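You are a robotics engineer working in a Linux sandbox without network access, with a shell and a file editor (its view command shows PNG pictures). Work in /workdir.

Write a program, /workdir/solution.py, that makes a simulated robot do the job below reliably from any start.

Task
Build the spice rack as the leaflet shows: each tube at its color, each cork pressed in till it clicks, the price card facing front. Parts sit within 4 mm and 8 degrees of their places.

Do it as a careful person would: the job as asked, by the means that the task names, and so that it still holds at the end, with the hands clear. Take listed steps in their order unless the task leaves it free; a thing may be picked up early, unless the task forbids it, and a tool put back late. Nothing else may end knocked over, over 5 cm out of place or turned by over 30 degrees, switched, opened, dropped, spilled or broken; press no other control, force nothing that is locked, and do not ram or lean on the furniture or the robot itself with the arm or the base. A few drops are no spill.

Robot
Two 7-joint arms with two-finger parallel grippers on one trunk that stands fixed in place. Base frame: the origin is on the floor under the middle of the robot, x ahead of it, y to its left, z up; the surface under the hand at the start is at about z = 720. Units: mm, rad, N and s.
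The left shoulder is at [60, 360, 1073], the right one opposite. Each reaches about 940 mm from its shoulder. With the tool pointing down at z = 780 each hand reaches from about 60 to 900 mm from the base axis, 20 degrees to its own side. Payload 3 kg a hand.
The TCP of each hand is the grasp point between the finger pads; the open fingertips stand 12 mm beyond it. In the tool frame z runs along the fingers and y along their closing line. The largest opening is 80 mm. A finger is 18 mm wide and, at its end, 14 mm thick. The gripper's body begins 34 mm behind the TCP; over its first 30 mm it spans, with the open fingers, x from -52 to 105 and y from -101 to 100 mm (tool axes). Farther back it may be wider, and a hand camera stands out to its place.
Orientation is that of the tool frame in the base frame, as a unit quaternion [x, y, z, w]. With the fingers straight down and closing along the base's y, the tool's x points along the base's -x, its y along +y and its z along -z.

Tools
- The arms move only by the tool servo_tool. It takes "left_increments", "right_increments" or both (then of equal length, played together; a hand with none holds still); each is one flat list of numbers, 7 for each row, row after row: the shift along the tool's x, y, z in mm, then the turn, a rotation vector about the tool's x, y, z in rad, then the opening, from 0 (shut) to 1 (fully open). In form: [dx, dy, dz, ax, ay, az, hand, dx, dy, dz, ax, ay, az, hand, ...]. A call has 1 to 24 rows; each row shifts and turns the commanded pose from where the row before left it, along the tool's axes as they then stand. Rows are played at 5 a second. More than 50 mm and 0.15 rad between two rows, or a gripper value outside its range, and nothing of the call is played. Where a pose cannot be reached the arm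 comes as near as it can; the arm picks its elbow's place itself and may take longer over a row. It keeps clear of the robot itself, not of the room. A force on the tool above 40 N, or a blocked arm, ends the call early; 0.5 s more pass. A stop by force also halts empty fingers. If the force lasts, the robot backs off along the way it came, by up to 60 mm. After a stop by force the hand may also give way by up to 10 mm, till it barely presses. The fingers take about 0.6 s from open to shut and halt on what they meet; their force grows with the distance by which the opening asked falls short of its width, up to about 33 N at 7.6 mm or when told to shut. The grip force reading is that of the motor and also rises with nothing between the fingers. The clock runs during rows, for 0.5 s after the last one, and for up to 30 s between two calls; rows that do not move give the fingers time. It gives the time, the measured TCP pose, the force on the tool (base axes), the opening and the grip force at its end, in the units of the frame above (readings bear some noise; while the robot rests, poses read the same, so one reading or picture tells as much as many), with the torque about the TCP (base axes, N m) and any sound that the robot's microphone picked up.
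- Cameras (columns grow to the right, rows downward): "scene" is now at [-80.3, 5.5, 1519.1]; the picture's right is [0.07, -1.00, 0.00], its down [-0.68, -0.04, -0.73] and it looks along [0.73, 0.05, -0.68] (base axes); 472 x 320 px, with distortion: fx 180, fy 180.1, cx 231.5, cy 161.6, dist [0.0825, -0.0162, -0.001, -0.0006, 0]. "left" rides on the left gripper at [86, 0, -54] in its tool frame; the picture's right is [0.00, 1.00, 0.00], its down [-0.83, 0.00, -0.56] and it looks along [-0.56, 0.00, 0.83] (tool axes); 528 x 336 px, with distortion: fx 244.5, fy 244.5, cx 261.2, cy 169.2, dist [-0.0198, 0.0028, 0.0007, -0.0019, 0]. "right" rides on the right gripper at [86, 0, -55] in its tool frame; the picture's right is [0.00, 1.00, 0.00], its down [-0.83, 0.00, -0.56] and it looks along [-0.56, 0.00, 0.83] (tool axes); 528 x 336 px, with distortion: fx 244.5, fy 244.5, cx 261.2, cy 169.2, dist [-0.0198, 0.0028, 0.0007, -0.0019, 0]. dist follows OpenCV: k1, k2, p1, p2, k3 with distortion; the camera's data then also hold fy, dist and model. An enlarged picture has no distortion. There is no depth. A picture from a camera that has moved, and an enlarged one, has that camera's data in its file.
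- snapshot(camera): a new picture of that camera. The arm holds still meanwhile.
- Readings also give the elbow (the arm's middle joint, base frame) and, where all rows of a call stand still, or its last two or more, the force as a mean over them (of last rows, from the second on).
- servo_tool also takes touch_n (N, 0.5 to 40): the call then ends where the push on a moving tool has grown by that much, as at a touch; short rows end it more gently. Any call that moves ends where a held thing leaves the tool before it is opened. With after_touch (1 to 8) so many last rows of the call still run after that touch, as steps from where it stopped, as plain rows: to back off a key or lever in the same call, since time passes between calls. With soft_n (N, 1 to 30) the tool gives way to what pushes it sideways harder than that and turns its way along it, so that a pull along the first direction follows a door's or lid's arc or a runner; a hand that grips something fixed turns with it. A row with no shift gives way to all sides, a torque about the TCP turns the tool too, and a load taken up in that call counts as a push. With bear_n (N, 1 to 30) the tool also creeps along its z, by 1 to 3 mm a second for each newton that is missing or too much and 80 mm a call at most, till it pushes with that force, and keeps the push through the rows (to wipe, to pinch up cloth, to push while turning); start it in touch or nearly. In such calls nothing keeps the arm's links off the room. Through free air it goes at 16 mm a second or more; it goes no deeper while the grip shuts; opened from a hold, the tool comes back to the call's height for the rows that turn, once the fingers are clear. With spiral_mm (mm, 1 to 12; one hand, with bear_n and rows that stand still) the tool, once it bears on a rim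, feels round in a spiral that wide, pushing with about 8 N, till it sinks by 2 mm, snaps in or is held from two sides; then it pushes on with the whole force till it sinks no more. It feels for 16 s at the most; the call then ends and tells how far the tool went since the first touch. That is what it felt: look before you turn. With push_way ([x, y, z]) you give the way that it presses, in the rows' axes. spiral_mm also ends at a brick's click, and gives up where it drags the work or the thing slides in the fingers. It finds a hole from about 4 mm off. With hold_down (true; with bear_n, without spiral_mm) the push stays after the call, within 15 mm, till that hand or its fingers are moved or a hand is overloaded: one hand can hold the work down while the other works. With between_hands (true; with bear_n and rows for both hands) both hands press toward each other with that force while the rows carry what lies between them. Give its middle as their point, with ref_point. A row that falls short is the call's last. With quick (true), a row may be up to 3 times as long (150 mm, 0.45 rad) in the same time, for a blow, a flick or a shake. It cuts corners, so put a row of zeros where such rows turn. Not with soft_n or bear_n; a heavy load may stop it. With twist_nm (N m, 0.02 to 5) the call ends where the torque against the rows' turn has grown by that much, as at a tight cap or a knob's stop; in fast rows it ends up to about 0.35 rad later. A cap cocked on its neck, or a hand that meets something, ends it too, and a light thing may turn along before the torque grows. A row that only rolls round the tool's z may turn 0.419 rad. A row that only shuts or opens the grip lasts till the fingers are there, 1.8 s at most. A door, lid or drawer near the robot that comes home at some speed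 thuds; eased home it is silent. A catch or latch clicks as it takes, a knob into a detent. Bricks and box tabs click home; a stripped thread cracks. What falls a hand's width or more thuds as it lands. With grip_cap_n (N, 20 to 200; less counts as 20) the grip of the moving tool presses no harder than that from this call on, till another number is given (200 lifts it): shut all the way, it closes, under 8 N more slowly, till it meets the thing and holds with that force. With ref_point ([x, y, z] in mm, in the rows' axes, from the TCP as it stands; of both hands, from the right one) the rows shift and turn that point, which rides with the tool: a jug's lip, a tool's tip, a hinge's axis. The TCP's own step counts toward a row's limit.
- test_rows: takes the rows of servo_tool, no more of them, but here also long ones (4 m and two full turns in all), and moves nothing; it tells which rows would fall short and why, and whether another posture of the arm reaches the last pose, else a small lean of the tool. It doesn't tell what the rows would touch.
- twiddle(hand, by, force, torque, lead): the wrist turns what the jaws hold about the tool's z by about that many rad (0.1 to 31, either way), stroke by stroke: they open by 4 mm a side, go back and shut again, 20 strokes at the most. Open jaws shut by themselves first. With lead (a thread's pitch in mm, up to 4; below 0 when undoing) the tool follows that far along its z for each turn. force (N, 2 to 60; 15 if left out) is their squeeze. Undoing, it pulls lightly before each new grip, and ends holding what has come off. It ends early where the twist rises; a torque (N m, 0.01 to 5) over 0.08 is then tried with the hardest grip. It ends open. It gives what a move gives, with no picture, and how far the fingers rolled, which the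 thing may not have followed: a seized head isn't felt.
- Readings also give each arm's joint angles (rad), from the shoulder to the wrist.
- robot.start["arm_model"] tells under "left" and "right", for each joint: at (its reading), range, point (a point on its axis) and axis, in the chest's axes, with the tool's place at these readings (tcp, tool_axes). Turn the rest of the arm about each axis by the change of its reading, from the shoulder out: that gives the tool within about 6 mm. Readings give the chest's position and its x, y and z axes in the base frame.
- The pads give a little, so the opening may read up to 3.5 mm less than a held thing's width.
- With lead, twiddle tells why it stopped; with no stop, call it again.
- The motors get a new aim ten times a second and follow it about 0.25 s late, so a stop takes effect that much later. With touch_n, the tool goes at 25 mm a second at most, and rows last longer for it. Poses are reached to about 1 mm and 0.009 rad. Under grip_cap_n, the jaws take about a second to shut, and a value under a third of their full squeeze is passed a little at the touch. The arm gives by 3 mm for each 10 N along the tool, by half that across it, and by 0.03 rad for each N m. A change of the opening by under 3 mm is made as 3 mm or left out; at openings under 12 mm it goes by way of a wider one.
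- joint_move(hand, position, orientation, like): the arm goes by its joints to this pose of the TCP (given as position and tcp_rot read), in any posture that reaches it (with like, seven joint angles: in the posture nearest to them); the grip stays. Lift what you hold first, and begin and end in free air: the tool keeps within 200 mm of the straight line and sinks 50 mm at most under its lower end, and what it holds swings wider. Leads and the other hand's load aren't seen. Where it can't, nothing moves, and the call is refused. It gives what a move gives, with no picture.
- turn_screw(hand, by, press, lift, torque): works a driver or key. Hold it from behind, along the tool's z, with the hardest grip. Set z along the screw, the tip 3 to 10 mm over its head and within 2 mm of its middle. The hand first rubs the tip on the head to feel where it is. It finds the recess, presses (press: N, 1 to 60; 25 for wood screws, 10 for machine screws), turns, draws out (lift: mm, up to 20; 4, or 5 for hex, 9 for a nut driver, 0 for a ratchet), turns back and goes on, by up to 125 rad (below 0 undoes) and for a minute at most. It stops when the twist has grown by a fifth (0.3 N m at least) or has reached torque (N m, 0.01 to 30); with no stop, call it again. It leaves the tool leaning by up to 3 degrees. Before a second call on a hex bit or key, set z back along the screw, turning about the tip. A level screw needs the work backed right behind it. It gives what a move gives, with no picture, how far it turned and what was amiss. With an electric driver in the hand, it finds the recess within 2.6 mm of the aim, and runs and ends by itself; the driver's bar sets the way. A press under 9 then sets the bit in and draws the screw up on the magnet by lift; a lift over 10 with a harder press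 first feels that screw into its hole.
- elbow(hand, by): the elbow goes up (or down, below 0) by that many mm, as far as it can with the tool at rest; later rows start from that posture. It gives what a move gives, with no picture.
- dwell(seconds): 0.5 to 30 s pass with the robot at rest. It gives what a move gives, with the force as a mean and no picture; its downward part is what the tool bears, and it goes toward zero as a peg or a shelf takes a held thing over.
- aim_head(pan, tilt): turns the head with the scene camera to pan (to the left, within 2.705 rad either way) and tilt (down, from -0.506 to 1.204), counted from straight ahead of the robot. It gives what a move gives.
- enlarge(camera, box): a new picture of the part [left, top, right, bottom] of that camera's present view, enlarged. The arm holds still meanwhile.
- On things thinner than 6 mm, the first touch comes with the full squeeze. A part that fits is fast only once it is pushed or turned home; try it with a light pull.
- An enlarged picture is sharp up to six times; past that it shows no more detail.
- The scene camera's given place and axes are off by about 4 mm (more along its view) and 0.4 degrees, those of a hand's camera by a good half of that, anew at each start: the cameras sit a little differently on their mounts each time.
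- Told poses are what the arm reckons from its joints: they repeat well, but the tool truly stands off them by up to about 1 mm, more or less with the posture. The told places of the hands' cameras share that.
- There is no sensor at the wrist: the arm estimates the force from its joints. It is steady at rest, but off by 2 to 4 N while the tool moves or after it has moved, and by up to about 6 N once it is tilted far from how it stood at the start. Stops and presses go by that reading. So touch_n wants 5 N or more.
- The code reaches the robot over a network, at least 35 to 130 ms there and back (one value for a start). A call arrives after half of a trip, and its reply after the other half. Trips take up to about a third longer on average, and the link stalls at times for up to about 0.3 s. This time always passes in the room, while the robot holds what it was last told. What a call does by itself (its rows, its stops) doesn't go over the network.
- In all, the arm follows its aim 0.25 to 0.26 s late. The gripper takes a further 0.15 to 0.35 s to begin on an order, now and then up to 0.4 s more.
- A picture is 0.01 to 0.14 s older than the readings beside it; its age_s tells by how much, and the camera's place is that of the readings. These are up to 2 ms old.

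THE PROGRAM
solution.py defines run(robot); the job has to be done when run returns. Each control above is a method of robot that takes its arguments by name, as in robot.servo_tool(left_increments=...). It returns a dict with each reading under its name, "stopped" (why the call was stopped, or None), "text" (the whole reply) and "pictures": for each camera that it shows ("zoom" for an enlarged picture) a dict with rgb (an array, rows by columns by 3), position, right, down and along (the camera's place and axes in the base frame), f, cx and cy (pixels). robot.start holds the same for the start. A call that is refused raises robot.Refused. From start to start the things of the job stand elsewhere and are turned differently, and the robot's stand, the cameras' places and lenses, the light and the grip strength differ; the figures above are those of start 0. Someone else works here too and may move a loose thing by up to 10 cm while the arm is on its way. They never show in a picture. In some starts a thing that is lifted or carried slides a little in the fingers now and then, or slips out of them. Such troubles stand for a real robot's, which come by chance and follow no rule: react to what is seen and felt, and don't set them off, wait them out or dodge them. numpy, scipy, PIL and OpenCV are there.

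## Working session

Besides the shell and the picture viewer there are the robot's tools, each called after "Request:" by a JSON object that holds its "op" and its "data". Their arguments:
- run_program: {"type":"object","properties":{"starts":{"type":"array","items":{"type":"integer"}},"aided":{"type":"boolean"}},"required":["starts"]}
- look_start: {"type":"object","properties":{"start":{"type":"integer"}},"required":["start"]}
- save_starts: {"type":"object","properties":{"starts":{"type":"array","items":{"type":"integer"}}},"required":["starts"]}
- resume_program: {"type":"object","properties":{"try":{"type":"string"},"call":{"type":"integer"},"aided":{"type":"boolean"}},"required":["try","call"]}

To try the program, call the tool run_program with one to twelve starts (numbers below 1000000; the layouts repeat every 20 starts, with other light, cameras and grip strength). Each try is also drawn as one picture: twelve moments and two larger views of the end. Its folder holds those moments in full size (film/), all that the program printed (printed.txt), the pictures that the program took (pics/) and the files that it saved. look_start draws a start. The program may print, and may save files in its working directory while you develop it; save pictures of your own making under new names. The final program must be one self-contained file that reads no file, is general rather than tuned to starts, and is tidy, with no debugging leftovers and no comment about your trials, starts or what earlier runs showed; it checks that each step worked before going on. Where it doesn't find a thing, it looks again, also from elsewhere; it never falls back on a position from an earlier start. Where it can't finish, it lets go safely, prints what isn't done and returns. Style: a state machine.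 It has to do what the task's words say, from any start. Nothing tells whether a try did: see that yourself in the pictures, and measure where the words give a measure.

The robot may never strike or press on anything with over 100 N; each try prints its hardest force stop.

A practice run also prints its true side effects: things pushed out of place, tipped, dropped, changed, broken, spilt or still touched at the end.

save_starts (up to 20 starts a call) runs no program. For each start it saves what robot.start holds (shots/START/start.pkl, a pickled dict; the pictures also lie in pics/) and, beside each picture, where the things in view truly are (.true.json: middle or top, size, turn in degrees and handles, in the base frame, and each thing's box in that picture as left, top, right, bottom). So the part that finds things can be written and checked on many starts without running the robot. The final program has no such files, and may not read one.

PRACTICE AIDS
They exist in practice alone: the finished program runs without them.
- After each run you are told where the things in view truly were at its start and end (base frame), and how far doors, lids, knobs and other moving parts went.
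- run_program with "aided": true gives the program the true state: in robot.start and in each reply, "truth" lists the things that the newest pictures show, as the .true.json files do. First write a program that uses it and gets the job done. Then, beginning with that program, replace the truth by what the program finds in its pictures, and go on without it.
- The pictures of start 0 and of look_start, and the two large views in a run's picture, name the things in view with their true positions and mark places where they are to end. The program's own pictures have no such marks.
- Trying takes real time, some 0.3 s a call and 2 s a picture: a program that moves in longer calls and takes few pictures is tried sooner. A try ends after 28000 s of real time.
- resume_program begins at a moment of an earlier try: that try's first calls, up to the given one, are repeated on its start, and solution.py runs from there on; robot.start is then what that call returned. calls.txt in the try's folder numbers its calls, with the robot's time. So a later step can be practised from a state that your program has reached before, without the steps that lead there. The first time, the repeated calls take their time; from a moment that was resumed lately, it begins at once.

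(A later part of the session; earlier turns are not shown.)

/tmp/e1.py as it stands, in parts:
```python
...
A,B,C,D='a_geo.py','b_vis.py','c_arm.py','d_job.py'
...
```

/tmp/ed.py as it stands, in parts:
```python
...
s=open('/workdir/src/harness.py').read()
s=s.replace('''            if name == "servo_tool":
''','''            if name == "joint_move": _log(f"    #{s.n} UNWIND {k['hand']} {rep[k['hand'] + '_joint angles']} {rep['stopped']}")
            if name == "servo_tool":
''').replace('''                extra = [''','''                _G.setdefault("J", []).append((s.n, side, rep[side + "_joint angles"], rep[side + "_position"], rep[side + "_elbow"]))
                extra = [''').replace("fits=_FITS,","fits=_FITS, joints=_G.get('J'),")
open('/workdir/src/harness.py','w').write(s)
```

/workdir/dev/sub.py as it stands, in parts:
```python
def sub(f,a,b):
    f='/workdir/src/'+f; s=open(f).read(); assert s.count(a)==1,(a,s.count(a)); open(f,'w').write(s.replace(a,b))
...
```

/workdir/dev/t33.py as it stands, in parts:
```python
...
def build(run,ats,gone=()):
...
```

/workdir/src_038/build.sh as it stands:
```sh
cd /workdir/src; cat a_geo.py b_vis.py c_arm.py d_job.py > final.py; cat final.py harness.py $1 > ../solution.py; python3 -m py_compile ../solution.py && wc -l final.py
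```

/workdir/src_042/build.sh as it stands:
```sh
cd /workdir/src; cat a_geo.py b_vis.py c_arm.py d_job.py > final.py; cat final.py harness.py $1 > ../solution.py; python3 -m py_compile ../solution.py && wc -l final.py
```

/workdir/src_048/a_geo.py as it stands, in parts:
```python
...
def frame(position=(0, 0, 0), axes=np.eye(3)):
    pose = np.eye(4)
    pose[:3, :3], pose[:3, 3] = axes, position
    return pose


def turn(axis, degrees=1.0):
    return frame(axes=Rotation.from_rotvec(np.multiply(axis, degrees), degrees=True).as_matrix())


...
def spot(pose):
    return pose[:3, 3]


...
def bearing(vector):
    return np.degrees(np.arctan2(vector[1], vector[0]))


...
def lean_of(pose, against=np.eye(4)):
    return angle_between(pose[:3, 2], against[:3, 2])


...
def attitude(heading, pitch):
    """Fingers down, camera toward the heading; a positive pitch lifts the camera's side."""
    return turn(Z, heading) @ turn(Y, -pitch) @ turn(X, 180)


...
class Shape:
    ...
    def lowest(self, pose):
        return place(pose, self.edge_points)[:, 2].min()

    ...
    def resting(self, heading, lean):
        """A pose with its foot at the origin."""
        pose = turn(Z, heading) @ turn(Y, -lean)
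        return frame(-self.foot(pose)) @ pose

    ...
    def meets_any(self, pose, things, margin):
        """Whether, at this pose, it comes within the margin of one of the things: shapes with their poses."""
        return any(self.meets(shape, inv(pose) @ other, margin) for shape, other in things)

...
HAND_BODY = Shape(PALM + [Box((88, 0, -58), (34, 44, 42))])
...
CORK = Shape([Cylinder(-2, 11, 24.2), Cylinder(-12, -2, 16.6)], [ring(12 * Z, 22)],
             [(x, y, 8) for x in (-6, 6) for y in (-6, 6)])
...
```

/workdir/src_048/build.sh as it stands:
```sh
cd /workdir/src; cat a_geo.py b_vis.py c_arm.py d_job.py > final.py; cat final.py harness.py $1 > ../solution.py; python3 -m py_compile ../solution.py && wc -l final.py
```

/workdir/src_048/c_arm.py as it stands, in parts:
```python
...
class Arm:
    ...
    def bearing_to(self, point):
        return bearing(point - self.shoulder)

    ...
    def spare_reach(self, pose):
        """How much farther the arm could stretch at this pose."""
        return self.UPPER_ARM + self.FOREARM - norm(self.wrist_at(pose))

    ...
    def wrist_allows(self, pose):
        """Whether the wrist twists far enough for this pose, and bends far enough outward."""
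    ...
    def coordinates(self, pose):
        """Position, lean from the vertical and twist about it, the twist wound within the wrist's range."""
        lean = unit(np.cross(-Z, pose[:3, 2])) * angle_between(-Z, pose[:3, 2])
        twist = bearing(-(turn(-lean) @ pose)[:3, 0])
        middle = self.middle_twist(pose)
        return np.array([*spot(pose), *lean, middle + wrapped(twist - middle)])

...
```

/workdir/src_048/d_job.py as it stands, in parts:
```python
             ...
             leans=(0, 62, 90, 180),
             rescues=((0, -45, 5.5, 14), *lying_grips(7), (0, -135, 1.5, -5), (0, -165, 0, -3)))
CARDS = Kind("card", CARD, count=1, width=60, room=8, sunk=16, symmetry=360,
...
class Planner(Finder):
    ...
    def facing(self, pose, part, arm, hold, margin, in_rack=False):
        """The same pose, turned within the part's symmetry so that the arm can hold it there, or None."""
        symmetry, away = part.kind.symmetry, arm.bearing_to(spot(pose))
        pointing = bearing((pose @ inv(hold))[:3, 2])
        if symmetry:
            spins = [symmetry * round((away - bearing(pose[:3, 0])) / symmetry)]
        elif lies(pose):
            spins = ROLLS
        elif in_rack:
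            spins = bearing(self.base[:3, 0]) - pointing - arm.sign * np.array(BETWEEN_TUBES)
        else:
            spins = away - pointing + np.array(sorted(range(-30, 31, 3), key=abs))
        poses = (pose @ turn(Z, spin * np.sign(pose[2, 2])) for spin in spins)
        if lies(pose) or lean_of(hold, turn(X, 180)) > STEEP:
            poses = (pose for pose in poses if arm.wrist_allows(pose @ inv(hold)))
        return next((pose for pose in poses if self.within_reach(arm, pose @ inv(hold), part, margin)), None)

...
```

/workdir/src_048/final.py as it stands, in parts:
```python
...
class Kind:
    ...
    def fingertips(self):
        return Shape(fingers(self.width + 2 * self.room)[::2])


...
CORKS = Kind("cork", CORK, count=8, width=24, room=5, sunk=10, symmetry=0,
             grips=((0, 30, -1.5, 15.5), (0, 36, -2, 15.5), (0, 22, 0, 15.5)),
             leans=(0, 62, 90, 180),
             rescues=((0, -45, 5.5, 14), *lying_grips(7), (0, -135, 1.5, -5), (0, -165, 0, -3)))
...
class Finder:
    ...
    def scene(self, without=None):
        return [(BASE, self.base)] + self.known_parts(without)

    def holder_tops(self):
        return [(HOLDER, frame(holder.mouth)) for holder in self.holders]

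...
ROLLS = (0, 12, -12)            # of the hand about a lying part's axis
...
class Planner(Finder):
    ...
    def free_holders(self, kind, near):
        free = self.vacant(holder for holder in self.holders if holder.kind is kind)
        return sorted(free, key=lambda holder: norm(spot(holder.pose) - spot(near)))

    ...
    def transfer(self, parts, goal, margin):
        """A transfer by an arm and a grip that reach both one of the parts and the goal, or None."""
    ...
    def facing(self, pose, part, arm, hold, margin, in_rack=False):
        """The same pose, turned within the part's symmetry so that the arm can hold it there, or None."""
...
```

```bash
cd /workdir && ls runs/048_start53 | head -20; ls runs/048_start53/film | tail -5; cat dev/t33.py | head -60; tail -30 runs/048_start53/log.txt | cut -c1-250
```

```text
calls.txt
data.pkl
film
film.png
log.txt
pics
printed.txt
solution.py
07_764s.png
08_897s.png
09_1068s.png
10_1333s.png
11_1486s.png
# offline search replay: t33.py run first_view done name
exec(open('dev/ld.py').read())
import re
class R: pass
def build(run,ats,gone=()):
    D=Data(run); r=R(); r.start=pickle.load(open('shots/0/start.pkl','rb')); b=Builder(r)
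    text=open(D.dir+'/log.txt').read()
    b.base=D.base; b.places=b.list_places(list(SPICES)); b.parts=[Part(e.name,e.kind) for e in b.places]
    b.ground=np.array([(x,y,0) for x in np.arange(610,935,4.) for y in np.arange(-375,515,4.)])
    rows=re.findall(r"  part \w+ \[(.*?)\] \[(.*?)\]",text)
    for i,(p,goal,(xyz,rot)) in enumerate(zip(b.parts,b.places,rows)):
        home=frame([float(v) for v in xyz.split()])@turn([float(v) for v in rot.split()])
        b.holders.append(Place(p.kind.name,p.kind,home,p.kind.sunk,False))
        if i in ats: p.pose,p.at,p.sunk=goal.pose,goal,goal.depth
        elif i not in gone: p.pose,p.sunk=home,p.kind.sunk
    return D,b
if __name__=='__main__':
  for run,v0,done in eval(sys.argv[1]):
    D,b=build(run,range(done),[done]); views=[D.view(i) for i in range(v0,v0+8)]; part=b.parts[done]; t=time.time()
    b.take_stock(views)
    if part.pose is None:
        poses=b.find_fallen(part,views)
        for p in poses: print('   ',spot(p),f"lean {lean_of(p):.0f} head {bearing(p[:3,2]):.0f} {b.matcher(part,views).score(p):.2f}")
        part.pose=b.likeliest(part,poses,views); part.sunk=0
    print(run,part.name,None if part.pose is None else (spot(part.pose),round(lean_of(part.pose))),f"{time.time()-t:.0f}s")
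    if part.pose is not None:
        t=time.time(); b.choose(); j=b.job; print('  plan',j.part.name,j.arm.side,spot(j.pick),'->',spot(j.seat),f"grip {lean_of(j.hold,turn(X,180)):.0f} {time.time()-t:.0f}s")
  fit227 CORK v[184, 185, 186, 187, 188, 189, 190, 191] s=0.70/0.99 at [ 708.5 -204.7  741.4] d [ 0.9 -0.1  1.1] [0. 0. 0.]  0.1s
  fit228 CORK v[184, 185, 186, 187, 188, 189, 190, 191] s=0.70/0.99 at [ 708.5 -204.7  741.4] d [ 0.9 -2.1  5.1] [0. 0. 0.]  0.1s
  fit229 CORK v[184, 185, 186, 187, 188, 189, 190, 191] s=0.44/0.92 at [ 712.2 -205.3  742.3] d [ 2.9  0.4 -5.3] [0. 0. 0.]  0.1s
  fit230 CORK v[184, 185, 186, 187, 188, 189, 190, 191] s=0.56/1.00 at [ 708.5 -208.6  738.4] d [-0.1 -0.8 -0.1] [ 1.2 21.6  0.2]  0.2s
  fit231 CORK v[184, 185, 186, 187, 188, 189, 190, 191] s=0.57/1.00 at [ 708.3 -208.7  737.7] d [-0.7  0.2 -0.6] [ 8.5 23.8 -0.4]  0.2s
  fit232 CORK v[184, 185, 186, 187, 188, 189, 190, 191] s=0.47/1.00 at [ 709.9 -208.7  742.6] d [ 3.6 -0.7  1.9] [-2.9 13.1 -0.4]  0.2s
  fit233 CORK v[184, 185, 186, 187, 188, 189, 190, 191] s=0.52/1.00 at [ 709.5 -204.9  756.9] d [2.9 0.8 2.7] [0. 0. 0.]  0.1s
  STRAY cork [ 708.5 -204.7  741.4] lean 180 head 180 true [708.0, -204.0, 741.0] yaw 69.0 tilt 180 err [ 0.5 -0.7  0.4]
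  search -> CHOOSE call 696
  TROUBLE choose no cork is in sight and within reach call 696
  recover -> CHOOSE call 696
  fit234 BASE v[192, 193, 194, 195, 196, 197, 198, 199] s=0.48/0.97 at [812.4  70.  737.6] d [-1.   3.7  0. ] [0.  0.  0.1]  0.9s
  fit235 BASE v[192, 193, 194, 195, 196, 197, 198, 199] s=0.48/0.97 at [812.4  70.  737.6] d [ -1.  -20.3   0. ] [0.  0.  0.1]  0.3s
  fit236 BASE v[192, 193, 194, 195, 196, 197, 198, 199] s=0.27/0.87 at [812.3  94.4 737.6] d [-1.1 -8.   0. ] [ 0.  0. -0.]  0.3s
  fit237 BASE v[192, 193, 194, 195, 196, 197, 198, 199] s=0.48/0.97 at [812.4  70.  737.6] d [-1.  -8.3  0. ] [0.  0.  0.1]  0.2s
  fit238 BASE v[192, 193, 194, 195, 196, 197, 198, 199] s=0.33/0.96 at [812.4  63.2 737.6] d [-1.  20.8  0. ] [0.  0.  0.1]  0.3s
  RACK moved 0.3 to [812.4  70.  737.6] 
  fit239 CORK v[192, 193, 194, 195, 196, 197, 198, 199] s=0.73/1.00 at [ 708.6 -204.8  733.2] d [-0.8 -0.1 -1.4] [0. 0. 0.]  0.1s
  fit240 CORK v[192, 193, 194, 195, 196, 197, 198, 199] s=0.71/1.00 at [ 708.4 -204.6  740.6] d [1. 0. 2.] [0. 0. 0.]  0.1s
  fit241 CORK v[192, 193, 194, 195, 196, 197, 198, 199] s=0.71/1.00 at [ 708.4 -204.6  740.7] d [ 1.9 -1.9  5.9] [0. 0. 0.]  0.1s
  fit242 CORK v[192, 193, 194, 195, 196, 197, 198, 199] s=0.52/0.91 at [ 710.3 -205.1  742.9] d [-0.1  0.6 -4.7] [0. 0. 0.]  0.1s
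  fit243 CORK v[192, 193, 194, 195, 196, 197, 198, 199] s=0.64/1.00 at [ 708.5 -208.3  736.7] d [-1.8 -0.8 -0.6] [ 0.5 25.5  0.1]  0.1s
  fit244 CORK v[192, 193, 194, 195, 196, 197, 198, 199] s=0.63/0.99 at [ 708.3 -208.4  736.9] d [-1.5  0.2 -0.7] [ 9.2 26.3 -0.5]  0.1s
  fit245 CORK v[192, 193, 194, 195, 196, 197, 198, 199] s=0.37/0.92 at [ 713.2 -205.1  755.5] d [-2.9  0.5  4.1] [0. 0. 0.]  0.1s
  fit246 CORK v[192, 193, 194, 195, 196, 197, 198, 199] s=0.54/0.99 at [ 707.1 -208.3  736.8] d [-1.5  0.3 -1.1] [ 7.9 21.1 -0.3]  0.1s
  STRAY cork [ 708.4 -204.6  740.7] lean 180 head 180 true [708.0, -204.0, 741.0] yaw 69.0 tilt 180 err [ 0.4 -0.6 -0.3]
  search -> CHOOSE call 714
  TROUBLE choose no cork is in sight and within reach call 714
memory 386
end 1486.2 calls 714
```

View /workdir/runs/048_start53/film/11_1486s.png

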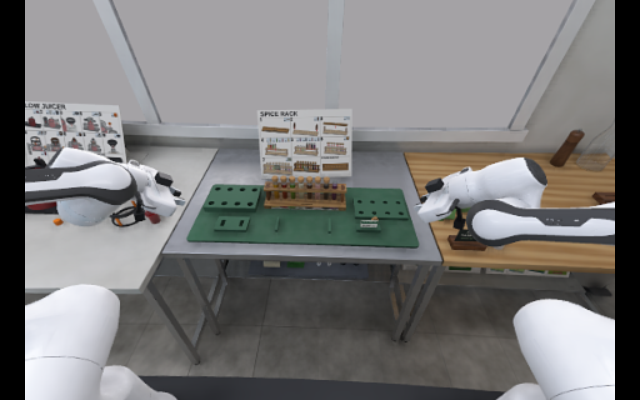

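```bash
cd /workdir && grep -n "  part " runs/048_start53/log.txt | head -24; cat dev/ld.py; cat dev/pic.py; ls runs/048_start53/pics | tail -12
```

```text
28:  part end [671.6 304.7 765.8] [0.  0.  1.6]
29:  part end [671.8 375.1 765.8] [ 0.   0.  -0.2]
30:  part rail [677.2  69.8 744.8] [0. 0. 0.]
31:  part yellow [857.5 393.  778.7] [0. 0. 0.]
32:  part red [767.1 340.7 778.7] [0. 0. 0.]
33:  part green [857.3 288.9 778.7] [0. 0. 0.]
34:  part cream [767.3 444.9 778.7] [0. 0. 0.]
35:  part brown [767.1 288.4 778.7] [0. 0. 0.]
36:  part pink [857.4 340.9 778.7] [0. 0. 0.]
37:  part black [767.2 392.7 778.7] [0. 0. 0.]
38:  part purple [857.4 445.2 778.7] [0. 0. 0.]
39:  part cork [ 812.1 -155.2  743.3] [0. 0. 0.]
40:  part cork [ 747.1 -155.2  743.3] [0. 0. 0.]
41:  part cork [ 746.9 -207.1  743.3] [0. 0. 0.]
42:  part cork [ 812.6 -207.   743.3] [0. 0. 0.]
43:  part cork [ 747.2 -259.2  743.3] [0. 0. 0.]
44:  part cork [ 747.1 -311.5  743.3] [0. 0. 0.]
45:  part cork [ 812.5 -259.2  743.3] [0. 0. 0.]
46:  part cork [ 812.4 -311.4  743.3] [0. 0. 0.]
47:  part card [ 667.  -174.9  754.1] [ 0.   0.  -0.2]
import sys,pickle,time,glob
sys.path.insert(0,'/workdir')
exec(open('/workdir/src/final.py').read())
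from mont import mont
np.set_printoptions(precision=2,suppress=True,linewidth=200)
def img(p): return cv2.imdecode(p['jpg'],1)
class Data:
    def __init__(s,run):
        s.dir=glob.glob(f'/workdir/runs/{run}*')[0]; s.d=pickle.load(open(s.dir+'/data.pkl','rb')); s.pics=s.d['pics']; s.fits=s.d['fits']; s.base=s.d['base']
        s.cams={h:Camera(c,b) for h,(c,b) in s.d['cams'].items()}
    def view(s,i):
        p=s.pics[i]; v=View(dict(p,rgb=img(p)[...,::-1]),s.cams[p['side']],p.get('trim',np.eye(4))@p['hands'][p['side']=='right'][1],[(hand_shape(g),T) for g,T in p['hands']]); v.index=i; v.img=img(p); return v
    def matcher(s,k):
        f=s.fits[k]; return Matcher(globals()[f['shape']],f['colour'],[s.view(i) for i in f['views']],f['floor'],[(globals()[n],p) for n,p in f['others']])
    def show(s,k,pose=None):
        m=s.matcher(k); ims=[draw(v,m.shape,s.fits[k]['out'] if pose is None else pose,m.floor,m.others) for v in m.views]
        for im in ims: cv2.putText(im,f"{k} {s.fits[k]['state']} {s.fits[k]['score']:.2f}",(3,14),0,.5,(0,255,255),1)
        return ims
def draw(view,shape,pose,floor=-np.inf,others=(),im=None,col=(255,0,255)):
    if im is None: im=view.img.copy()
    o=view.outline(shape,pose,floor,others)
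    for u,r in zip(view.project(place(pose,o[:,:3])),o):
        cv2.circle(im,tuple(np.round(u).astype(int).tolist()),1,col if r[6:].any() else (255,255,0),-1)
    return im
def told(p): return frame(p['position'],Rotation.from_matrix(np.transpose([p[k] for k in('right','down','along')])).as_matrix())
def recal(D,told_axes=False):
    for h,c in D.cams.items():
        p=next(p for p in D.pics if p['side']==h); c.mount=inv(p['hands'][h=='right'][1])@told(p)
    if told_axes:
        M=turn((-26.8,-26.8,87.08))
        for p in D.pics: p['hands'][p['side']=='right'][1][:3,:3]=(told(p)@inv(M))[:3,:3]
        for c in D.cams.values(): c.mount[:3,:3]=M[:3,:3]
    sv=[D.view(i) for i,p in enumerate(D.pics) if p['state']=='survey'][2:14]
    centre_camera(D.cams['left'],sv[4:8]); centre_camera(D.cams['right'],sv[8:12])
    old=D.base; D.base=calibrate(list(D.cams.values()),sv,D.base); return old
# usage: pic.py run i j k ... -> /tmp/m.png
import sys,pickle,glob,cv2,numpy as np
d=pickle.load(open(glob.glob(f'/workdir/runs/{sys.argv[1]}*')[0]+'/data.pkl','rb'))
ims=[]
for i in map(int,sys.argv[2:]):
    im=cv2.imdecode(d['pics'][i]['jpg'],1); im=cv2.resize(im,(660,420)); cv2.putText(im,f"{i} {d['pics'][i]['side']} {d['pics'][i]['state']}",(5,20),0,0.6,(0,0,255),2); ims.append(im)
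while len(ims)%2: ims.append(0*ims[0])
cv2.imwrite('/tmp/m.png',np.vstack([np.hstack(ims[i:i+2]) for i in range(0,len(ims),2)]))
761_zoom.json
761_zoom.png
763_zoom.json
763_zoom.png
766_zoom.json
766_zoom.png
768_zoom.json
768_zoom.png
771_zoom.json
771_zoom.png
773_zoom.json
773_zoom.png
```

```bash
cd /workdir && cat > dev/t40.py <<'EOF'
import sys; sys.argv=['x']
src=open('dev/t33.py').read().split("if __name__")[0]; exec(src)
D,b=build('048_start53',range(18),[18])
part=b.parts[18]; part.pose=frame((708.4,-204.6,740.7))@turn(X,180); part.strayed=True
goal=b.places[18]
print(b.board)
for arm in b.arms:
  for heading,pitch,ahead,above in CORKS.rescues:
    hold = inv(turn(Z, heading) @ frame((ahead, 0, above)) @ attitude(0, pitch))
    if pitch>-130: continue
    pointing = bearing((part.pose @ inv(hold))[:3, 2]); away=arm.bearing_to(spot(part.pose))
    for d in range(-180,180,15):
        pose=part.pose@turn(Z,-(away-pointing+d)); h=pose@inv(hold); things=b.scene(part); m=1
        print(arm.side,pitch,d,'reach',round(arm.spare_reach(h)),'low',round(HAND_BODY.lowest(h)-b.board),round(CORKS.fingertips.lowest(h)-b.board),'body',HAND_BODY.meets_any(h,things,m),HAND_BODY.meets_any(h,b.holder_tops(),m),'tips',CORKS.fingertips.meets_any(h,things,-3),'wrist',arm.wrist_allows(h))
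EOF
python3 dev/t40.py | grep -v "^left"
```

```text
728.5925723165934
right -135 -180 reach -43 low 13 2 body False True tips False wrist True
right -135 -165 reach -38 low 13 2 body False True tips False wrist True
right -135 -150 reach -23 low 13 2 body False True tips False wrist True
right -135 -135 reach 0 low 13 2 body True True tips False wrist True
right -135 -120 reach 30 low 13 2 body True True tips False wrist True
right -135 -105 reach 64 low 13 2 body True True tips False wrist True
right -135 -90 reach 101 low 13 2 body True True tips False wrist True
right -135 -75 reach 135 low 13 2 body True True tips False wrist True
right -135 -60 reach 165 low 13 2 body True True tips False wrist True
right -135 -45 reach 188 low 13 2 body True True tips False wrist True
right -135 -30 reach 200 low 13 2 body True True tips False wrist True
right -135 -15 reach 203 low 13 2 body True True tips False wrist True
right -135 0 reach 202 low 13 2 body True True tips False wrist False
right -135 15 reach 203 low 13 2 body True False tips False wrist True
right -135 30 reach 200 low 13 2 body True False tips False wrist False
right -135 45 reach 188 low 13 2 body True False tips False wrist False
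right -135 60 reach 165 low 13 2 body False False tips False wrist False
right -135 75 reach 135 low 13 2 body False True tips False wrist False
right -135 90 reach 101 low 13 2 body False True tips False wrist True
right -135 105 reach 64 low 13 2 body False True tips False wrist True
right -135 120 reach 30 low 13 2 body False True tips False wrist True
right -135 135 reach 0 low 13 2 body False True tips False wrist True
right -135 150 reach -23 low 13 2 body False True tips False wrist True
right -135 165 reach -38 low 13 2 body False True tips False wrist True
right -165 -180 reach 75 low 43 1 body False False tips False wrist True
right -165 -165 reach 77 low 43 1 body False False tips False wrist True
right -165 -150 reach 82 low 43 1 body True False tips False wrist True
right -165 -135 reach 90 low 43 1 body True False tips False wrist True
right -165 -120 reach 100 low 43 1 body True False tips False wrist True
right -165 -105 reach 112 low 43 1 body True False tips False wrist True
right -165 -90 reach 124 low 43 1 body True False tips False wrist True
right -165 -75 reach 137 low 43 1 body True False tips False wrist True
right -165 -60 reach 148 low 43 1 body True False tips False wrist True
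right -165 -45 reach 157 low 43 1 body True False tips False wrist True
right -165 -30 reach 164 low 43 1 body True False tips False wrist True
right -165 -15 reach 168 low 43 1 body True False tips False wrist True
right -165 0 reach 169 low 43 1 body True False tips False wrist True
right -165 15 reach 168 low 43 1 body True False tips False wrist True
right -165 30 reach 164 low 43 1 body True False tips False wrist False
right -165 45 reach 157 low 43 1 body True False tips False wrist False
right -165 60 reach 148 low 43 1 body True False tips False wrist False
right -165 75 reach 137 low 43 1 body True False tips False wrist False
right -165 90 reach 124 low 43 1 body False False tips False wrist True
right -165 105 reach 112 low 43 1 body False False tips False wrist True
right -165 120 reach 100 low 43 1 body False False tips False wrist True
right -165 135 reach 90 low 43 1 body False False tips False wrist True
right -165 150 reach 82 low 43 1 body False False tips False wrist True
right -165 165 reach 77 low 43 1 body False False tips False wrist True
```

```bash
cd /workdir && cat src/x_res.py; cat res.json; cat dev/sub.py; nproc; cat src/x_inj.py; grep -h "STRAY" runs/0[34]*/log.txt | awk '{print $2}' | sort | uniq -c
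```

```text
import json as _js, re as _re
_C = _js.load(open("/workdir/res.json"))
def _rebuild(robot):
    b = _resumed(robot); _G["b"] = b
    d = _pk.load(open(f"/workdir/runs/{_C['run']}/data.pkl", "rb"))
    for a in b.arms: a.camera.mount, a.camera.board = d["cams"][a.side]
    text = open(f"/workdir/runs/{_C['run']}/log.txt").read()
    m = _re.search(r"base \(array\(\[(.*?)\]\), \[(.*?)\]", text)
    b.base = frame([float(v) for v in m[1].split(",")]) @ turn([float(v) for v in m[2].split(",")])
    b.places = b.list_places(list(SPICES)); b.parts = [Part(e.name, e.kind) for e in b.places]
    b.ground = np.array([(x, y, 0) for x in np.arange(610, 935, 4.) for y in np.arange(-375, 515, 4.)])
    rows = _re.findall(r"  part \w+ \[(.*?)\] \[(.*?)\]", text)
    for i, (p, goal, (xyz, rot)) in enumerate(zip(b.parts, b.places, rows)):
        home = frame([float(v) for v in xyz.split()]) @ turn([float(v) for v in rot.split()])
        b.holders.append(Place(p.kind.name, p.kind, home, p.kind.sunk, False))
        if i < _C["done"]: p.pose, p.at, p.sunk = goal.pose, goal, goal.depth
        elif not (_C.get("search") and p.kind is b.places[_C["done"]].kind): p.pose, p.sunk = home, p.kind.sunk
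    b.in_doubt = bool(_C.get("search"))
    for a in b.arms: a.opening = round(a.gap)
    return b
_align = Builder.align
def _align2(self):
    job, done = self.job, 20 - len(self.open_places())
    for i, (n, xyz, heading, lean) in enumerate(_C.get("drops", [])):
        if n == done and not _G.get(("drop", i)):
            _G["drop", i] = 1; _log("  INJECT drop", xyz, heading, lean)
            self.travel(job.arm, frame(xyz) @ turn(Z, heading) @ turn(Y, lean) @ inv(job.hold))
            job.arm.grip(70); raise Trouble("lost")
    return _align(self)
Builder.align = _align2
_choose = Builder.choose
def _choose2(self):
    if 20 - len(self.open_places()) >= _C.get("until", 99): return State.FINISH
    return _choose(self)
Builder.choose = _choose2
def run(robot):
    b = _rebuild(robot)
    b.survey = lambda: State.CHOOSE
    try: b.run()
    except Exception: print(_tb.format_exc()[-120:]); _log(_tb.format_exc())
    _log("end", b.link.readings["clock"], "calls", b.link.robot.n)
    _pk.dump(dict(pics=_PICS, fits=_FITS, joints=_G.get('J'), cams={a.side: (a.camera.mount, a.camera.board) for a in b.arms}, base=b.base), open("data.pkl", "wb"))
{"run":"040_start41","done":11,"until":16,"soft":[11,14,15]}
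def sub(f,a,b):
    f='/workdir/src/'+f; s=open(f).read(); assert s.count(a)==1,(a,s.count(a)); open(f,'w').write(s.replace(a,b))
def between(f,a,b,new):
    f='/workdir/src/'+f; s=open(f).read(); i=s.index(a); j=s.index(b,i+1); open(f,'w').write(s[:i]+new+s[j:])
2

MOST_TROUBLES = 8
_carry = Builder.carry
def _carry2(self):
    job = self.job
    if "rng" not in _G:
        _G["rng"] = r = np.random.default_rng(int(abs(np.asarray(self.link.robot.start["pictures"]["scene"]["rgb"], float).sum())) % 2**31)
        _G["when"] = {3 + int(r.integers(8)), *(11 + r.choice(8, 2, replace=False)).tolist()}
    done, r = 20 - len(self.open_places()), _G["rng"]
    if done in _G["when"] and not job.misses and lean_of(job.pick) < 20:
        _G["when"].discard(done)
        up, off = job.part.sunk + r.uniform(15, 45), place(turn(Z, r.uniform(0, 360)), r.uniform(4, 8) * X)
        job.arm.go(raised(job.arm.aim, job.part.sunk + 8), 8)
        job.arm.go(frame(off + (up - job.part.sunk - 8) * Z) @ job.arm.aim, 8)
        _log("  INJECT", job.part.name, round(up), off)
        job.arm.grip(job.part.kind.width + 12); raise Trouble("lost")
    return _carry(self)
Builder.carry = _carry2
      3 black
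      1 brown
     97 cork
     12 cream
     11 green
     10 pink
     11 purple
      2 rail
      5 red
     29 yellow
```

```bash
cd /workdir && grep -H "STRAY" runs/0[234]*/log.txt | sed 's/runs.//; s/.log.txt: *STRAY//' | sed 's/true.*//' | awk '!seen[$1 $2 substr($0,index($0,"["),12)]++' | cut -c1-110 | head -90
```

```text
031_start28 cork [ 764.5 -146.2  755. ] lean 90 head 26 
031_start28 cork [677.   71.5 742.2] lean 86 head -179 
032_start28 cork [ 764.5 -146.4  754.4] lean 90 head 27 
032_start28 cork [674.6  69.7 741.4] lean 86 head 180 
032_start28 cork [679.9  66.3 745.3] lean 88 head -178 
033_start29 yellow [716.2 218.3 739.5] lean 91 head -150 
033_start29 yellow [728.9 225.1 739.6] lean 89 head 30 
033_start29 yellow [677.7  70.8 740. ] lean 90 head -180 
033_start29 yellow [681.5  70.6 740.7] lean 89 head 180 
033_start29 yellow [682.1  74.8 741.2] lean 90 head 179 
033_start29 yellow [683.2  76.2 741.6] lean 90 head -180 
033_start29 yellow [681.   70.9 740.1] lean 91 head -180 
033_start29 yellow [673.2  10.  741.1] lean 91 head -174 
033_start29 green [800.8 250.4 778.6] lean 180 head 69 
033_start29 brown [809.2 330.7 804.1] lean 2 head -129 
033_start29 pink [783.9 150.2 797.8] lean 180 head -131 
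033_start29 pink [783.7 150.5 797. ] lean 0 head -131 
034_start29 yellow [716.  217.8 739.7] lean 90 head -150 
034_start29 yellow [728.5 224.8 740.2] lean 90 head 30 
034_start29 yellow [670.9  75.6 740. ] lean 89 head -180 
035_start29 yellow [651.   94.7 740.7] lean 89 head -170 
035_start29 yellow [713.1  31.2 742.4] lean 89 head -151 
035_start29 yellow [674.7  73.7 740.4] lean 90 head -179 
035_start29 red [680.8 300.3 752.1] lean 91 head 178 
035_start29 red [680.4 300.1 751.5] lean 90 head 179 
035_start29 red [679.6 300.4 752.7] lean 90 head 179 
035_start29 red [680.6 300.3 751.4] lean 91 head 179 
035_start29 red [680.  300.3 751.9] lean 91 head 179 
036_start29 cork [778.2  39.4 760.5] lean 9 head 35 
036_start29 cork [ 746.7 -153.4  751.5] lean 60 head 127 
036_start29 cork [703.8 -90.6 733.6] lean 7 head 76 
036_start29 cork [831.8 247.3 758.5] lean 66 head -90 
036_start29 cork [776.  80. 772.] lean 96 head 0 
036_start29 cork [717.2  20.9 741.2] lean 0 head 0 
036_start29 cork [727.3 108.5 740.8] lean 91 head 81 
036_start29 cork MISSING
036_start29 cork [823.1  85.6 831.4] lean 0 head 52 
036_start29 cork [822.9  90.  831.3] lean 0 head 52 
037_start101 cork [ 667.3 -309.8  741.6] lean 0 head 0 
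037_start102 rail [673.2  69.9 744.8] lean 0 head 0 
038_start110 pink [859.6 302.8 762.7] lean 93 head 99 
038_start110 pink [662.1 120.3 738.9] lean 91 head 180 
038_start110 pink [670.7  69.1 740.2] lean 90 head -180 
039_start40 pink [854.  381.2 764.2] lean 89 head 93 
039_start40 pink [802.  346.  764.9] lean 88 head 95 
039_start41 cork [ 815.1 -205.5  744.2] lean 0 head 0 
039_start41 cork [859.9  21.5 744.8] lean 81 head -1 
039_start41 cork MISSING
039_start42 purple [917.9 439.  755.7] lean 104 head 179 
039_start42 purple MISSING
039_start42 purple [934.2 438.8 750.8] lean 79 head -5 
039_start42 purple [919.  438.7 750.8] lean 80 head -5 
039_start42 purple [915.5 440.9 743.8] lean 95 head -1 
039_start43 cream MISSING
039_start43 cream [802.  416.9 765.4] lean 93 head -63 
039_start43 cream [671.1  62.7 739. ] lean 90 head 180 
039_start43 cork [ 808.3 -254.9  741. ] lean 0 head 0 
039_start43 cork MISSING
039_start44 cork [ 751.4 -200.5  754. ] lean 0 head 0 
039_start44 cork [ 743.6 -260.2  741.7] lean 0 head 0 
039_start44 cork [722.   16.3 740.4] lean 180 head 180 
039_start44 cork [661.3 121.2 740.8] lean 63 head -0 
039_start45 green [861.4 243.9 760.1] lean 108 head -79 
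039_start45 green [860.5 241.8 765.3] lean 103 head -80 
039_start45 green [862.3 244.7 756.8] lean 111 head -78 
039_start45 green [860.4 241.8 764.5] lean 103 head -80 
039_start45 green [861.3 241.1 763.3] lean 102 head -81 
039_start45 green [860.3 241.8 765.1] lean 103 head -81 
039_start45 green [861.7 243.7 758.5] lean 109 head -79 
040_start40 pink [856.  379.3 765.4] lean 95 head 91 
040_start40 pink [674.6 122.7 739.2] lean 88 head -0 
040_start40 pink [669.9  67.7 739.3] lean 90 head 180 
040_start43 cream MISSING
040_start43 black [586.4 323.1 745.3] lean 99 head 93 
040_start44 yellow [896.7 392.7 755.3] lean 77 head -179 
040_start44 yellow [934.6 389.3 750.2] lean 99 head -10 
040_start44 yellow [912.  392.5 751.9] lean 103 head -1 
040_start44 yellow [897.2 392.8 757.6] lean 82 head -180 
040_start44 yellow MISSING
040_start44 yellow [912.4 393.1 754.5] lean 99 head 0 
040_start44 yellow [913.1 393.7 752.4] lean 100 head 0 
040_start44 yellow [897.6 393.1 754.5] lean 83 head -179 
040_start44 yellow [897.7 394.9 753. ] lean 80 head -177 
040_start44 yellow [911.2 392.3 754.8] lean 101 head 1 
041_start43 cream [768.3 427.8 792.8] lean 25 head -86 
041_start43 black [766.8 388.8 779.1] lean 0 head 0 
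041_start43 purple [858.7 449.3 779.1] lean 0 head 0 
046_start2023 rail [669.4  70.7 744.7] lean 0 head 0 
048_start50 yellow [856.3 407.9 803.6] lean 22 head -132 
048_start50 black [765.7 433.4 762. ] lean 88 head 90 
```

```bash
cd /workdir && cat > dev/t41.py <<'EOF'
import sys; A=sys.argv[1:]; sys.argv=['x']
src=open('dev/t33.py').read().split("if __name__")[0]; exec(src)
D,b=build('048_start53',range(18),[18])
part=b.parts[18]; part.strayed=True; goal=b.places[18]
rng=np.random.default_rng(1); t=time.time()
for lean in eval(A[0]):
  rows=[]; n=ok=0
  for x in range(740,630,-25):
    row=''
    for y in range(300,-340,-30):
        pose=frame((x,y,b.board))@CORK.resting(rng.uniform(0,360),lean)
        hold=[(s,p) for s,p in b.scene(part)]
        near_holder=(x>722 and y<-120) or (x>735 and y>245)
        if near_holder or CORK.meets_any(pose,hold,2): row+=' '; continue
        part.pose=pose; part.sunk=0
        holders, benches = b.free_holders(goal.kind, goal.pose), b.benches(goal.kind)
        j=b.transfer([part],goal,1) or next(filter(None,(b.transfer([part],s,1) for s in holders[:2]+benches)),None)
        n+=1; ok+=bool(j); row+='.' if j else 'X'
    rows.append(f'{x} {row}')
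  print('lean',lean,ok,'/',n,f'{time.time()-t:.0f}s'); print('\n'.join(rows),flush=True)
EOF
timeout 560 python3 dev/t41.py "(0,180,62,90)"
```

```text
lean 0 98 / 98 1s
740   .............       
715 ......................
690 ......................
665 ...............   ....
640 ......................
lean 180 87 / 98 58s
740   ............X       
715 X..............XXXX...
690 ......X........XXX....
665 ......X........   ....
640 ......................
lean 62 87 / 98 61s
740   X.XXXXXXX....       
715 ...XX.X...............
690 ......................
665 ...............   ....
640 ......................
lean 90 87 / 98 66s
740   .XXXX.XXXXXX.       
715 ........X.............
690 ......................
665 ...............   ....
640 ......................
```

```bash
cd /workdir && python3 - <<'EOF'
exec(open('dev/sub.py').read())
sub('d_job.py',"""            spins = away - pointing + np.array(sorted(range(-30, 31, 3), key=abs))
""","""            swings = range(-180, 180, 10) if lean_of(pose) > 90 else range(-30, 31, 3)
            spins = away - pointing + np.array(sorted(swings, key=abs))
""")
EOF
sh src/build.sh x_res.py; timeout 560 python3 dev/t41.py "(180,)"; sed -n 655,664p runs/048_start53/calls.txt | cut -c1-150
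```

```text
1626 final.py
lean 180 89 / 98 60s
740   ............X       
715 ...............XXXX...
690 ......X.........XX....
665 ......X........   ....
640 ......................
655 1285.1 s servo_tool
656 1285.2 s enlarge
657 1287.2 s servo_tool
658 1287.2 s enlarge
659 1292.6 s servo_tool
660 1293.6 s servo_tool
661 1328.6 s servo_tool
662 1328.7 s enlarge
663 1330.3 s servo_tool
664 1330.3 s enlarge
```

```bash
cd /workdir && cat > dev/t42.py <<'EOF'
import sys; sys.argv=['x']
src=open('dev/t33.py').read().split("if __name__")[0]; exec(src)
D,b=build('048_start53',range(18),[18])
part=b.parts[18]; part.strayed=True
goal=b.places[18]
for xy in ((708.4,-204.6),(715,-180),(690,-180),(690,120)):
  part.pose=frame((*xy,740.7))@turn(X,180)
  print(xy)
  for arm in b.arms:
    for heading,pitch,ahead,above in CORKS.rescues:
        hold = inv(turn(Z, heading) @ frame((ahead, 0, above)) @ attitude(0, pitch))
        pick=b.facing(part.pose,part,arm,hold,1)
        if pick is None: continue
        print('  ',arm.side,heading,pitch,'pick',np.round(b.coordinates(pick@inv(hold)) if 0 else arm.coordinates(pick@inv(hold))),[b.facing(s.pose,part,arm,hold,1) is not None for s in b.benches(CORKS)])
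EOF
python3 dev/t42.py
```

```text
(708.4, -204.6)
   right 0 -165 pick [ 708. -205.  744.   15.    3.   -0.  -77.] [False, False, False, False, False, False]
(715, -180)
   right 0 -165 pick [ 715. -180.  744.   12.    9.   -0.  -55.] [False, False, False, False, False, False]
(690, -180)
   right 0 -165 pick [ 690. -180.  744.    8.   12.   -0.  -34.] [False, False, False, False, False, False]
(690, 120)
   left 0 -135 pick [ 689.  121.  746.  -23.  -39.    0. -211.] [False, False, False, False]
   left 0 -165 pick [ 690.  120.  744.   -5.  -14.    0. -201.] [False, False, False, False]
   right 0 -135 pick [689. 120. 746.  13. -43.   0. 197.] [False, False, False, False]
   right 0 -165 pick [690. 120. 744.   9. -12.   0. 217.] [False, False, False, False]
```

```bash
cd /workdir && cat > dev/t42.py <<'EOF'
import sys; sys.argv=['x']
src=open('dev/t33.py').read().split("if __name__")[0]; exec(src)
D,b=build('048_start53',range(18),[18])
part=b.parts[18]; part.strayed=True
part.pose=frame((708.4,-204.6,740.7))@turn(X,180)
for heading,pitch,ahead,above in CORKS.rescues[-2:]:
  hold = inv(turn(Z, heading) @ frame((ahead, 0, above)) @ attitude(0, pitch))
  for s in b.benches(CORKS):
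   for arm in b.arms:
    for roll in ROLLS[:1]:
        pose=s.pose@turn(Z,roll); h=pose@inv(hold); things=b.scene(part); m=1
        print(pitch,spot(s.pose),round(lean_of(s.pose)),arm.side,'coord',np.round(arm.coordinates(h))[3:],'reach',round(arm.spare_reach(h)),'low',round(HAND_BODY.lowest(h)-b.board),round(CORKS.fingertips.lowest(h)-b.board),'body',HAND_BODY.meets_any(h,things,m),HAND_BODY.meets_any(h,b.holder_tops(),m),'tips',CORKS.fingertips.meets_any(h,things,-3),'wrist',arm.wrist_allows(h))
EOF
python3 dev/t42.py
```

```text
-135 [717.2   19.8  740.59] 0 left coord [  -0.  135.    0. -180.] reach -247 low -123 -6 body True False tips False wrist True
-135 [717.2   19.8  740.59] 0 right coord [ -0. 135.   0. 180.] reach -259 low -123 -6 body True False tips False wrist True
-135 [681.7   69.8  740.69] 90 left coord [  -0.   45.    0. -180.] reach -52 low -34 -2 body True False tips False wrist True
-135 [681.7   69.8  740.69] 90 right coord [ -0.  45.   0. 180.] reach -107 low -34 -2 body True False tips False wrist True
-135 [681.1   67.55 740.69] 90 left coord [  22.   39.   -0. -210.] reach -66 low -34 -2 body True False tips False wrist True
-135 [681.1   67.55 740.69] 90 right coord [ 22.  39.  -0. 150.] reach -46 low -34 -2 body True False tips False wrist True
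-135 [681.1   72.05 740.69] 90 left coord [ -22.   39.    0. -150.] reach -1 low -34 -2 body True False tips False wrist True
-135 [681.1   72.05 740.69] 90 right coord [-22.  39.   0. 210.] reach -135 low -34 -2 body True False tips False wrist True
-135 [681.7  119.8  740.69] 90 left coord [  -0.   45.    0. -180.] reach -36 low -34 -2 body True False tips False wrist True
-135 [681.7  119.8  740.69] 90 right coord [ -0.  45.   0. 180.] reach -132 low -34 -2 body True False tips False wrist True
-135 [673.12 119.8  744.21] 115 left coord [  0. -20.   0.   0.] reach 189 low 18 4 body False False tips False wrist True
-135 [673.12 119.8  744.21] 115 right coord [  0. -20.   0.   0.] reach 65 low 18 4 body False False tips False wrist True
-165 [717.2   19.8  740.59] 0 left coord [  -0.  165.    0. -180.] reach -176 low -115 -3 body False False tips False wrist True
-165 [717.2   19.8  740.59] 0 right coord [ -0. 165.   0. 180.] reach -190 low -115 -3 body False False tips False wrist True
-165 [681.7   69.8  740.69] 90 left coord [  -0.   75.    0. -180.] reach -147 low -80 0 body True True tips False wrist True
-165 [681.7   69.8  740.69] 90 right coord [ -0.  75.   0. 180.] reach -195 low -80 0 body True True tips False wrist True
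-165 [681.1   67.55 740.69] 90 left coord [  37.   65.   -0. -210.] reach -168 low -80 0 body True True tips False wrist True
-165 [681.1   67.55 740.69] 90 right coord [ 37.  65.  -0. 150.] reach -110 low -80 0 body True True tips False wrist True
-165 [681.1   72.05 740.69] 90 left coord [ -38.   65.    0. -150.] reach -76 low -80 0 body True True tips False wrist True
-165 [681.1   72.05 740.69] 90 right coord [-38.  65.   0. 210.] reach -237 low -80 0 body True True tips False wrist True
-165 [681.7  119.8  740.69] 90 left coord [  -0.   75.    0. -180.] reach -134 low -80 0 body True True tips False wrist True
-165 [681.7  119.8  740.69] 90 right coord [ -0.  75.   0. 180.] reach -217 low -80 0 body True True tips False wrist True
-165 [673.12 119.8  744.21] 115 left coord [  0. -50.   0.   0.] reach 211 low -40 2 body False False tips False wrist True
-165 [673.12 119.8  744.21] 115 right coord [  0. -50.   0.   0.] reach 93 low -40 2 body False False tips False wrist True
```

```bash
cd /workdir && python3 - <<'EOF'
exec(open('dev/sub.py').read())
sub('d_job.py',"(0, -165, 0, -3)","(180, 165, 0, -3)")
EOF
sh src/build.sh x_res.py; timeout 560 python3 dev/t41.py "(180,)"; python3 dev/t42.py | tail -2
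```

```text
1626 final.py
lean 180 96 / 98 64s
740   .............       
715 ......................
690 ......X...............
665 ......X........   ....
640 ......................
165 [673.12 119.8  744.21] 115 left coord [  -0.  -50.    0. -180.] reach 211 low 7 2 body False False tips False wrist True
165 [673.12 119.8  744.21] 115 right coord [ -0. -50.   0. 180.] reach 93 low 7 2 body False False tips False wrist True
```

```bash
cd /workdir && echo '{"run":"048_start53","done":18,"search":true}' > res.json && sh src/build.sh x_res.py && grep -c "" runs/048_start53/calls.txt && grep -n "cork.*y" runs/048_start53/log.txt | grep -v "fit\|STRAY\|  part" | cut -c1-140 | tail -12
```

```text
1626 final.py
714
```

Request:
{"op": "resume_program", "data": {"try": "048_start53", "call": 660, "aided": true}}

```text
start 53: the program ran to its end; ended at 1577 s after 125 calls; force stops 0; side effects: none; picture: runs/049_start53/film.png
truly, at the start (base frame, mm): dark rack end middle [672.0, 305.0, 767.0], turned -90.0 degrees; dark rack end middle [672.0, 375.0, 767.0], turned -90.0 degrees; holed rack rail middle [677.0, 70.0, 745.0], turned -90.0 degrees; yellow turmeric tube middle [857.0, 393.0, 779.0], turned -90.0 degrees; red paprika tube middle [767.0, 341.0, 779.0], turned -90.0 degrees; green matcha tube middle [857.0, 289.0, 779.0], turned -90.0 degrees; cream garlic tube middle [767.0, 445.0, 779.0], turned -90.0 degrees; brown cacao tube middle [767.0, 289.0, 779.0], turned -90.0 degrees; pink rock salt tube middle [857.0, 341.0, 779.0], turned -90.0 degrees; black nigella tube middle [767.0, 393.0, 779.0], turned -90.0 degrees; purple beet tube middle [857.0, 445.0, 779.0], turned -90.0 degrees; spice price card middle [667.0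, -175.0, 754.0], turned -90.0 degrees; cork stopper middle [747.0, -155.0, 744.0], turned 90.0 degrees; cork stopper middle [747.0, -207.0, 744.0], turned 90.0 degrees; cork stopper middle [747.0, -259.0, 744.0], turned 90.0 degrees; cork stopper middle [747.0, -311.0, 744.0], turned 90.0 degrees
truly, at the end (base frame, mm): dark rack end middle [825.0, -81.0, 772.0], turned -90.0 degrees; dark rack end middle [824.0, 222.0, 772.0], turned -90.0 degrees; holed rack rail middle [825.0, 71.0, 801.0], turned -90.0 degrees; yellow turmeric tube middle [824.0, 190.0, 785.0], turned -141.0 degrees; red paprika tube middle [825.0, 156.0, 785.0], turned -143.0 degrees; green matcha tube middle [824.0, 122.0, 785.0], turned -140.0 degrees; cream garlic tube middle [824.0, 87.0, 785.0], turned -166.0 degrees; brown cacao tube middle [824.0, 53.0, 785.0], turned -136.0 degrees; pink rock salt tube middle [824.0, 20.0, 785.0], turned -146.0 degrees; black nigella tube middle [824.0, -15.0, 785.0], turned -159.0 degrees; purple beet tube middle [824.0, -48.0, 785.0], turned -150.0 degrees; spice price card middle [782.0, 71.0, 760.0], turned -90.0 degrees; cork stopper middle [824.0, 190.0, 837.0], turned 66.0 degrees; cork stopper middle [824.0, -48.0, 837.0], turned -136.0 degrees; cork stopper middle [824.0, 87.0, 837.0], turned 134.0 degrees; cork stopper middle [824.0, -15.0, 837.0], turned 138.0 degrees
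the rack is built
```

```bash
cd /workdir; python3 dev/sm.py 049 -a 2>/dev/null | cut -c1-260 | tail -20; grep STRAY runs/049_start53/log.txt; ls runs | tail -3
```

```text
049_start53
RACK0.4 search -> CHOOSE call 18 
corkr y120 #18: h(-1,2,165) in1.2 BAD #52 UNWIND right [-0.093, -0.225, 0.154, RACK0.4 search -> CHOOSE call 63 
corkl y-49 #63: h(7,15,45) MISS15.1 h(7,15,45) in2.5 click 
cardr y70 #91: #102 UNWIND right [-0.101, -0.199, 0.162 h(-9,13,45) in0.2 end 1576.4 calls 123
  STRAY cork [ 708.1 -204.5  741.2] lean 180 head 180 true [708.0, -204.0, 741.0] yaw 69.0 tilt 180 err [ 0.1 -0.5  0.2]
  STRAY cork [660.1 122.2 739.7] lean 62 head 11 true [660.0, 122.0, 741.0] yaw -73.0 tilt 63 err [ 0.1  0.2 -1.3]
048_start53
048_start54
049_start53
```

```bash
cd /workdir && sh src/build.sh && cp src/final.py solution.py && rm -rf src_049 && cp -r src src_049 && awk 'length>110' solution.py | wc -l && grep -n "swings\|(180, 165" solution.py && grep -n -i "open(\|pickle\|truth\|/workdir\|start 0\|trial\|debug" solution.py; python3 -m pyflakes solution.py 2>&1 | head; md5sum solution.py
```

```text
1626 final.py
0
808:             rescues=((0, -45, 5.5, 14), *lying_grips(7), (0, -135, 1.5, -5), (180, 165, 0, -3)))
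1289:            swings = range(-180, 180, 10) if lean_of(pose) > 90 else range(-30, 31, 3)
1290:            spins = away - pointing + np.array(sorted(swings, key=abs))
python3.13: No module named pyflakes
81af3ecf8f8aceecf8ec3df2190ccea3  solution.py
```

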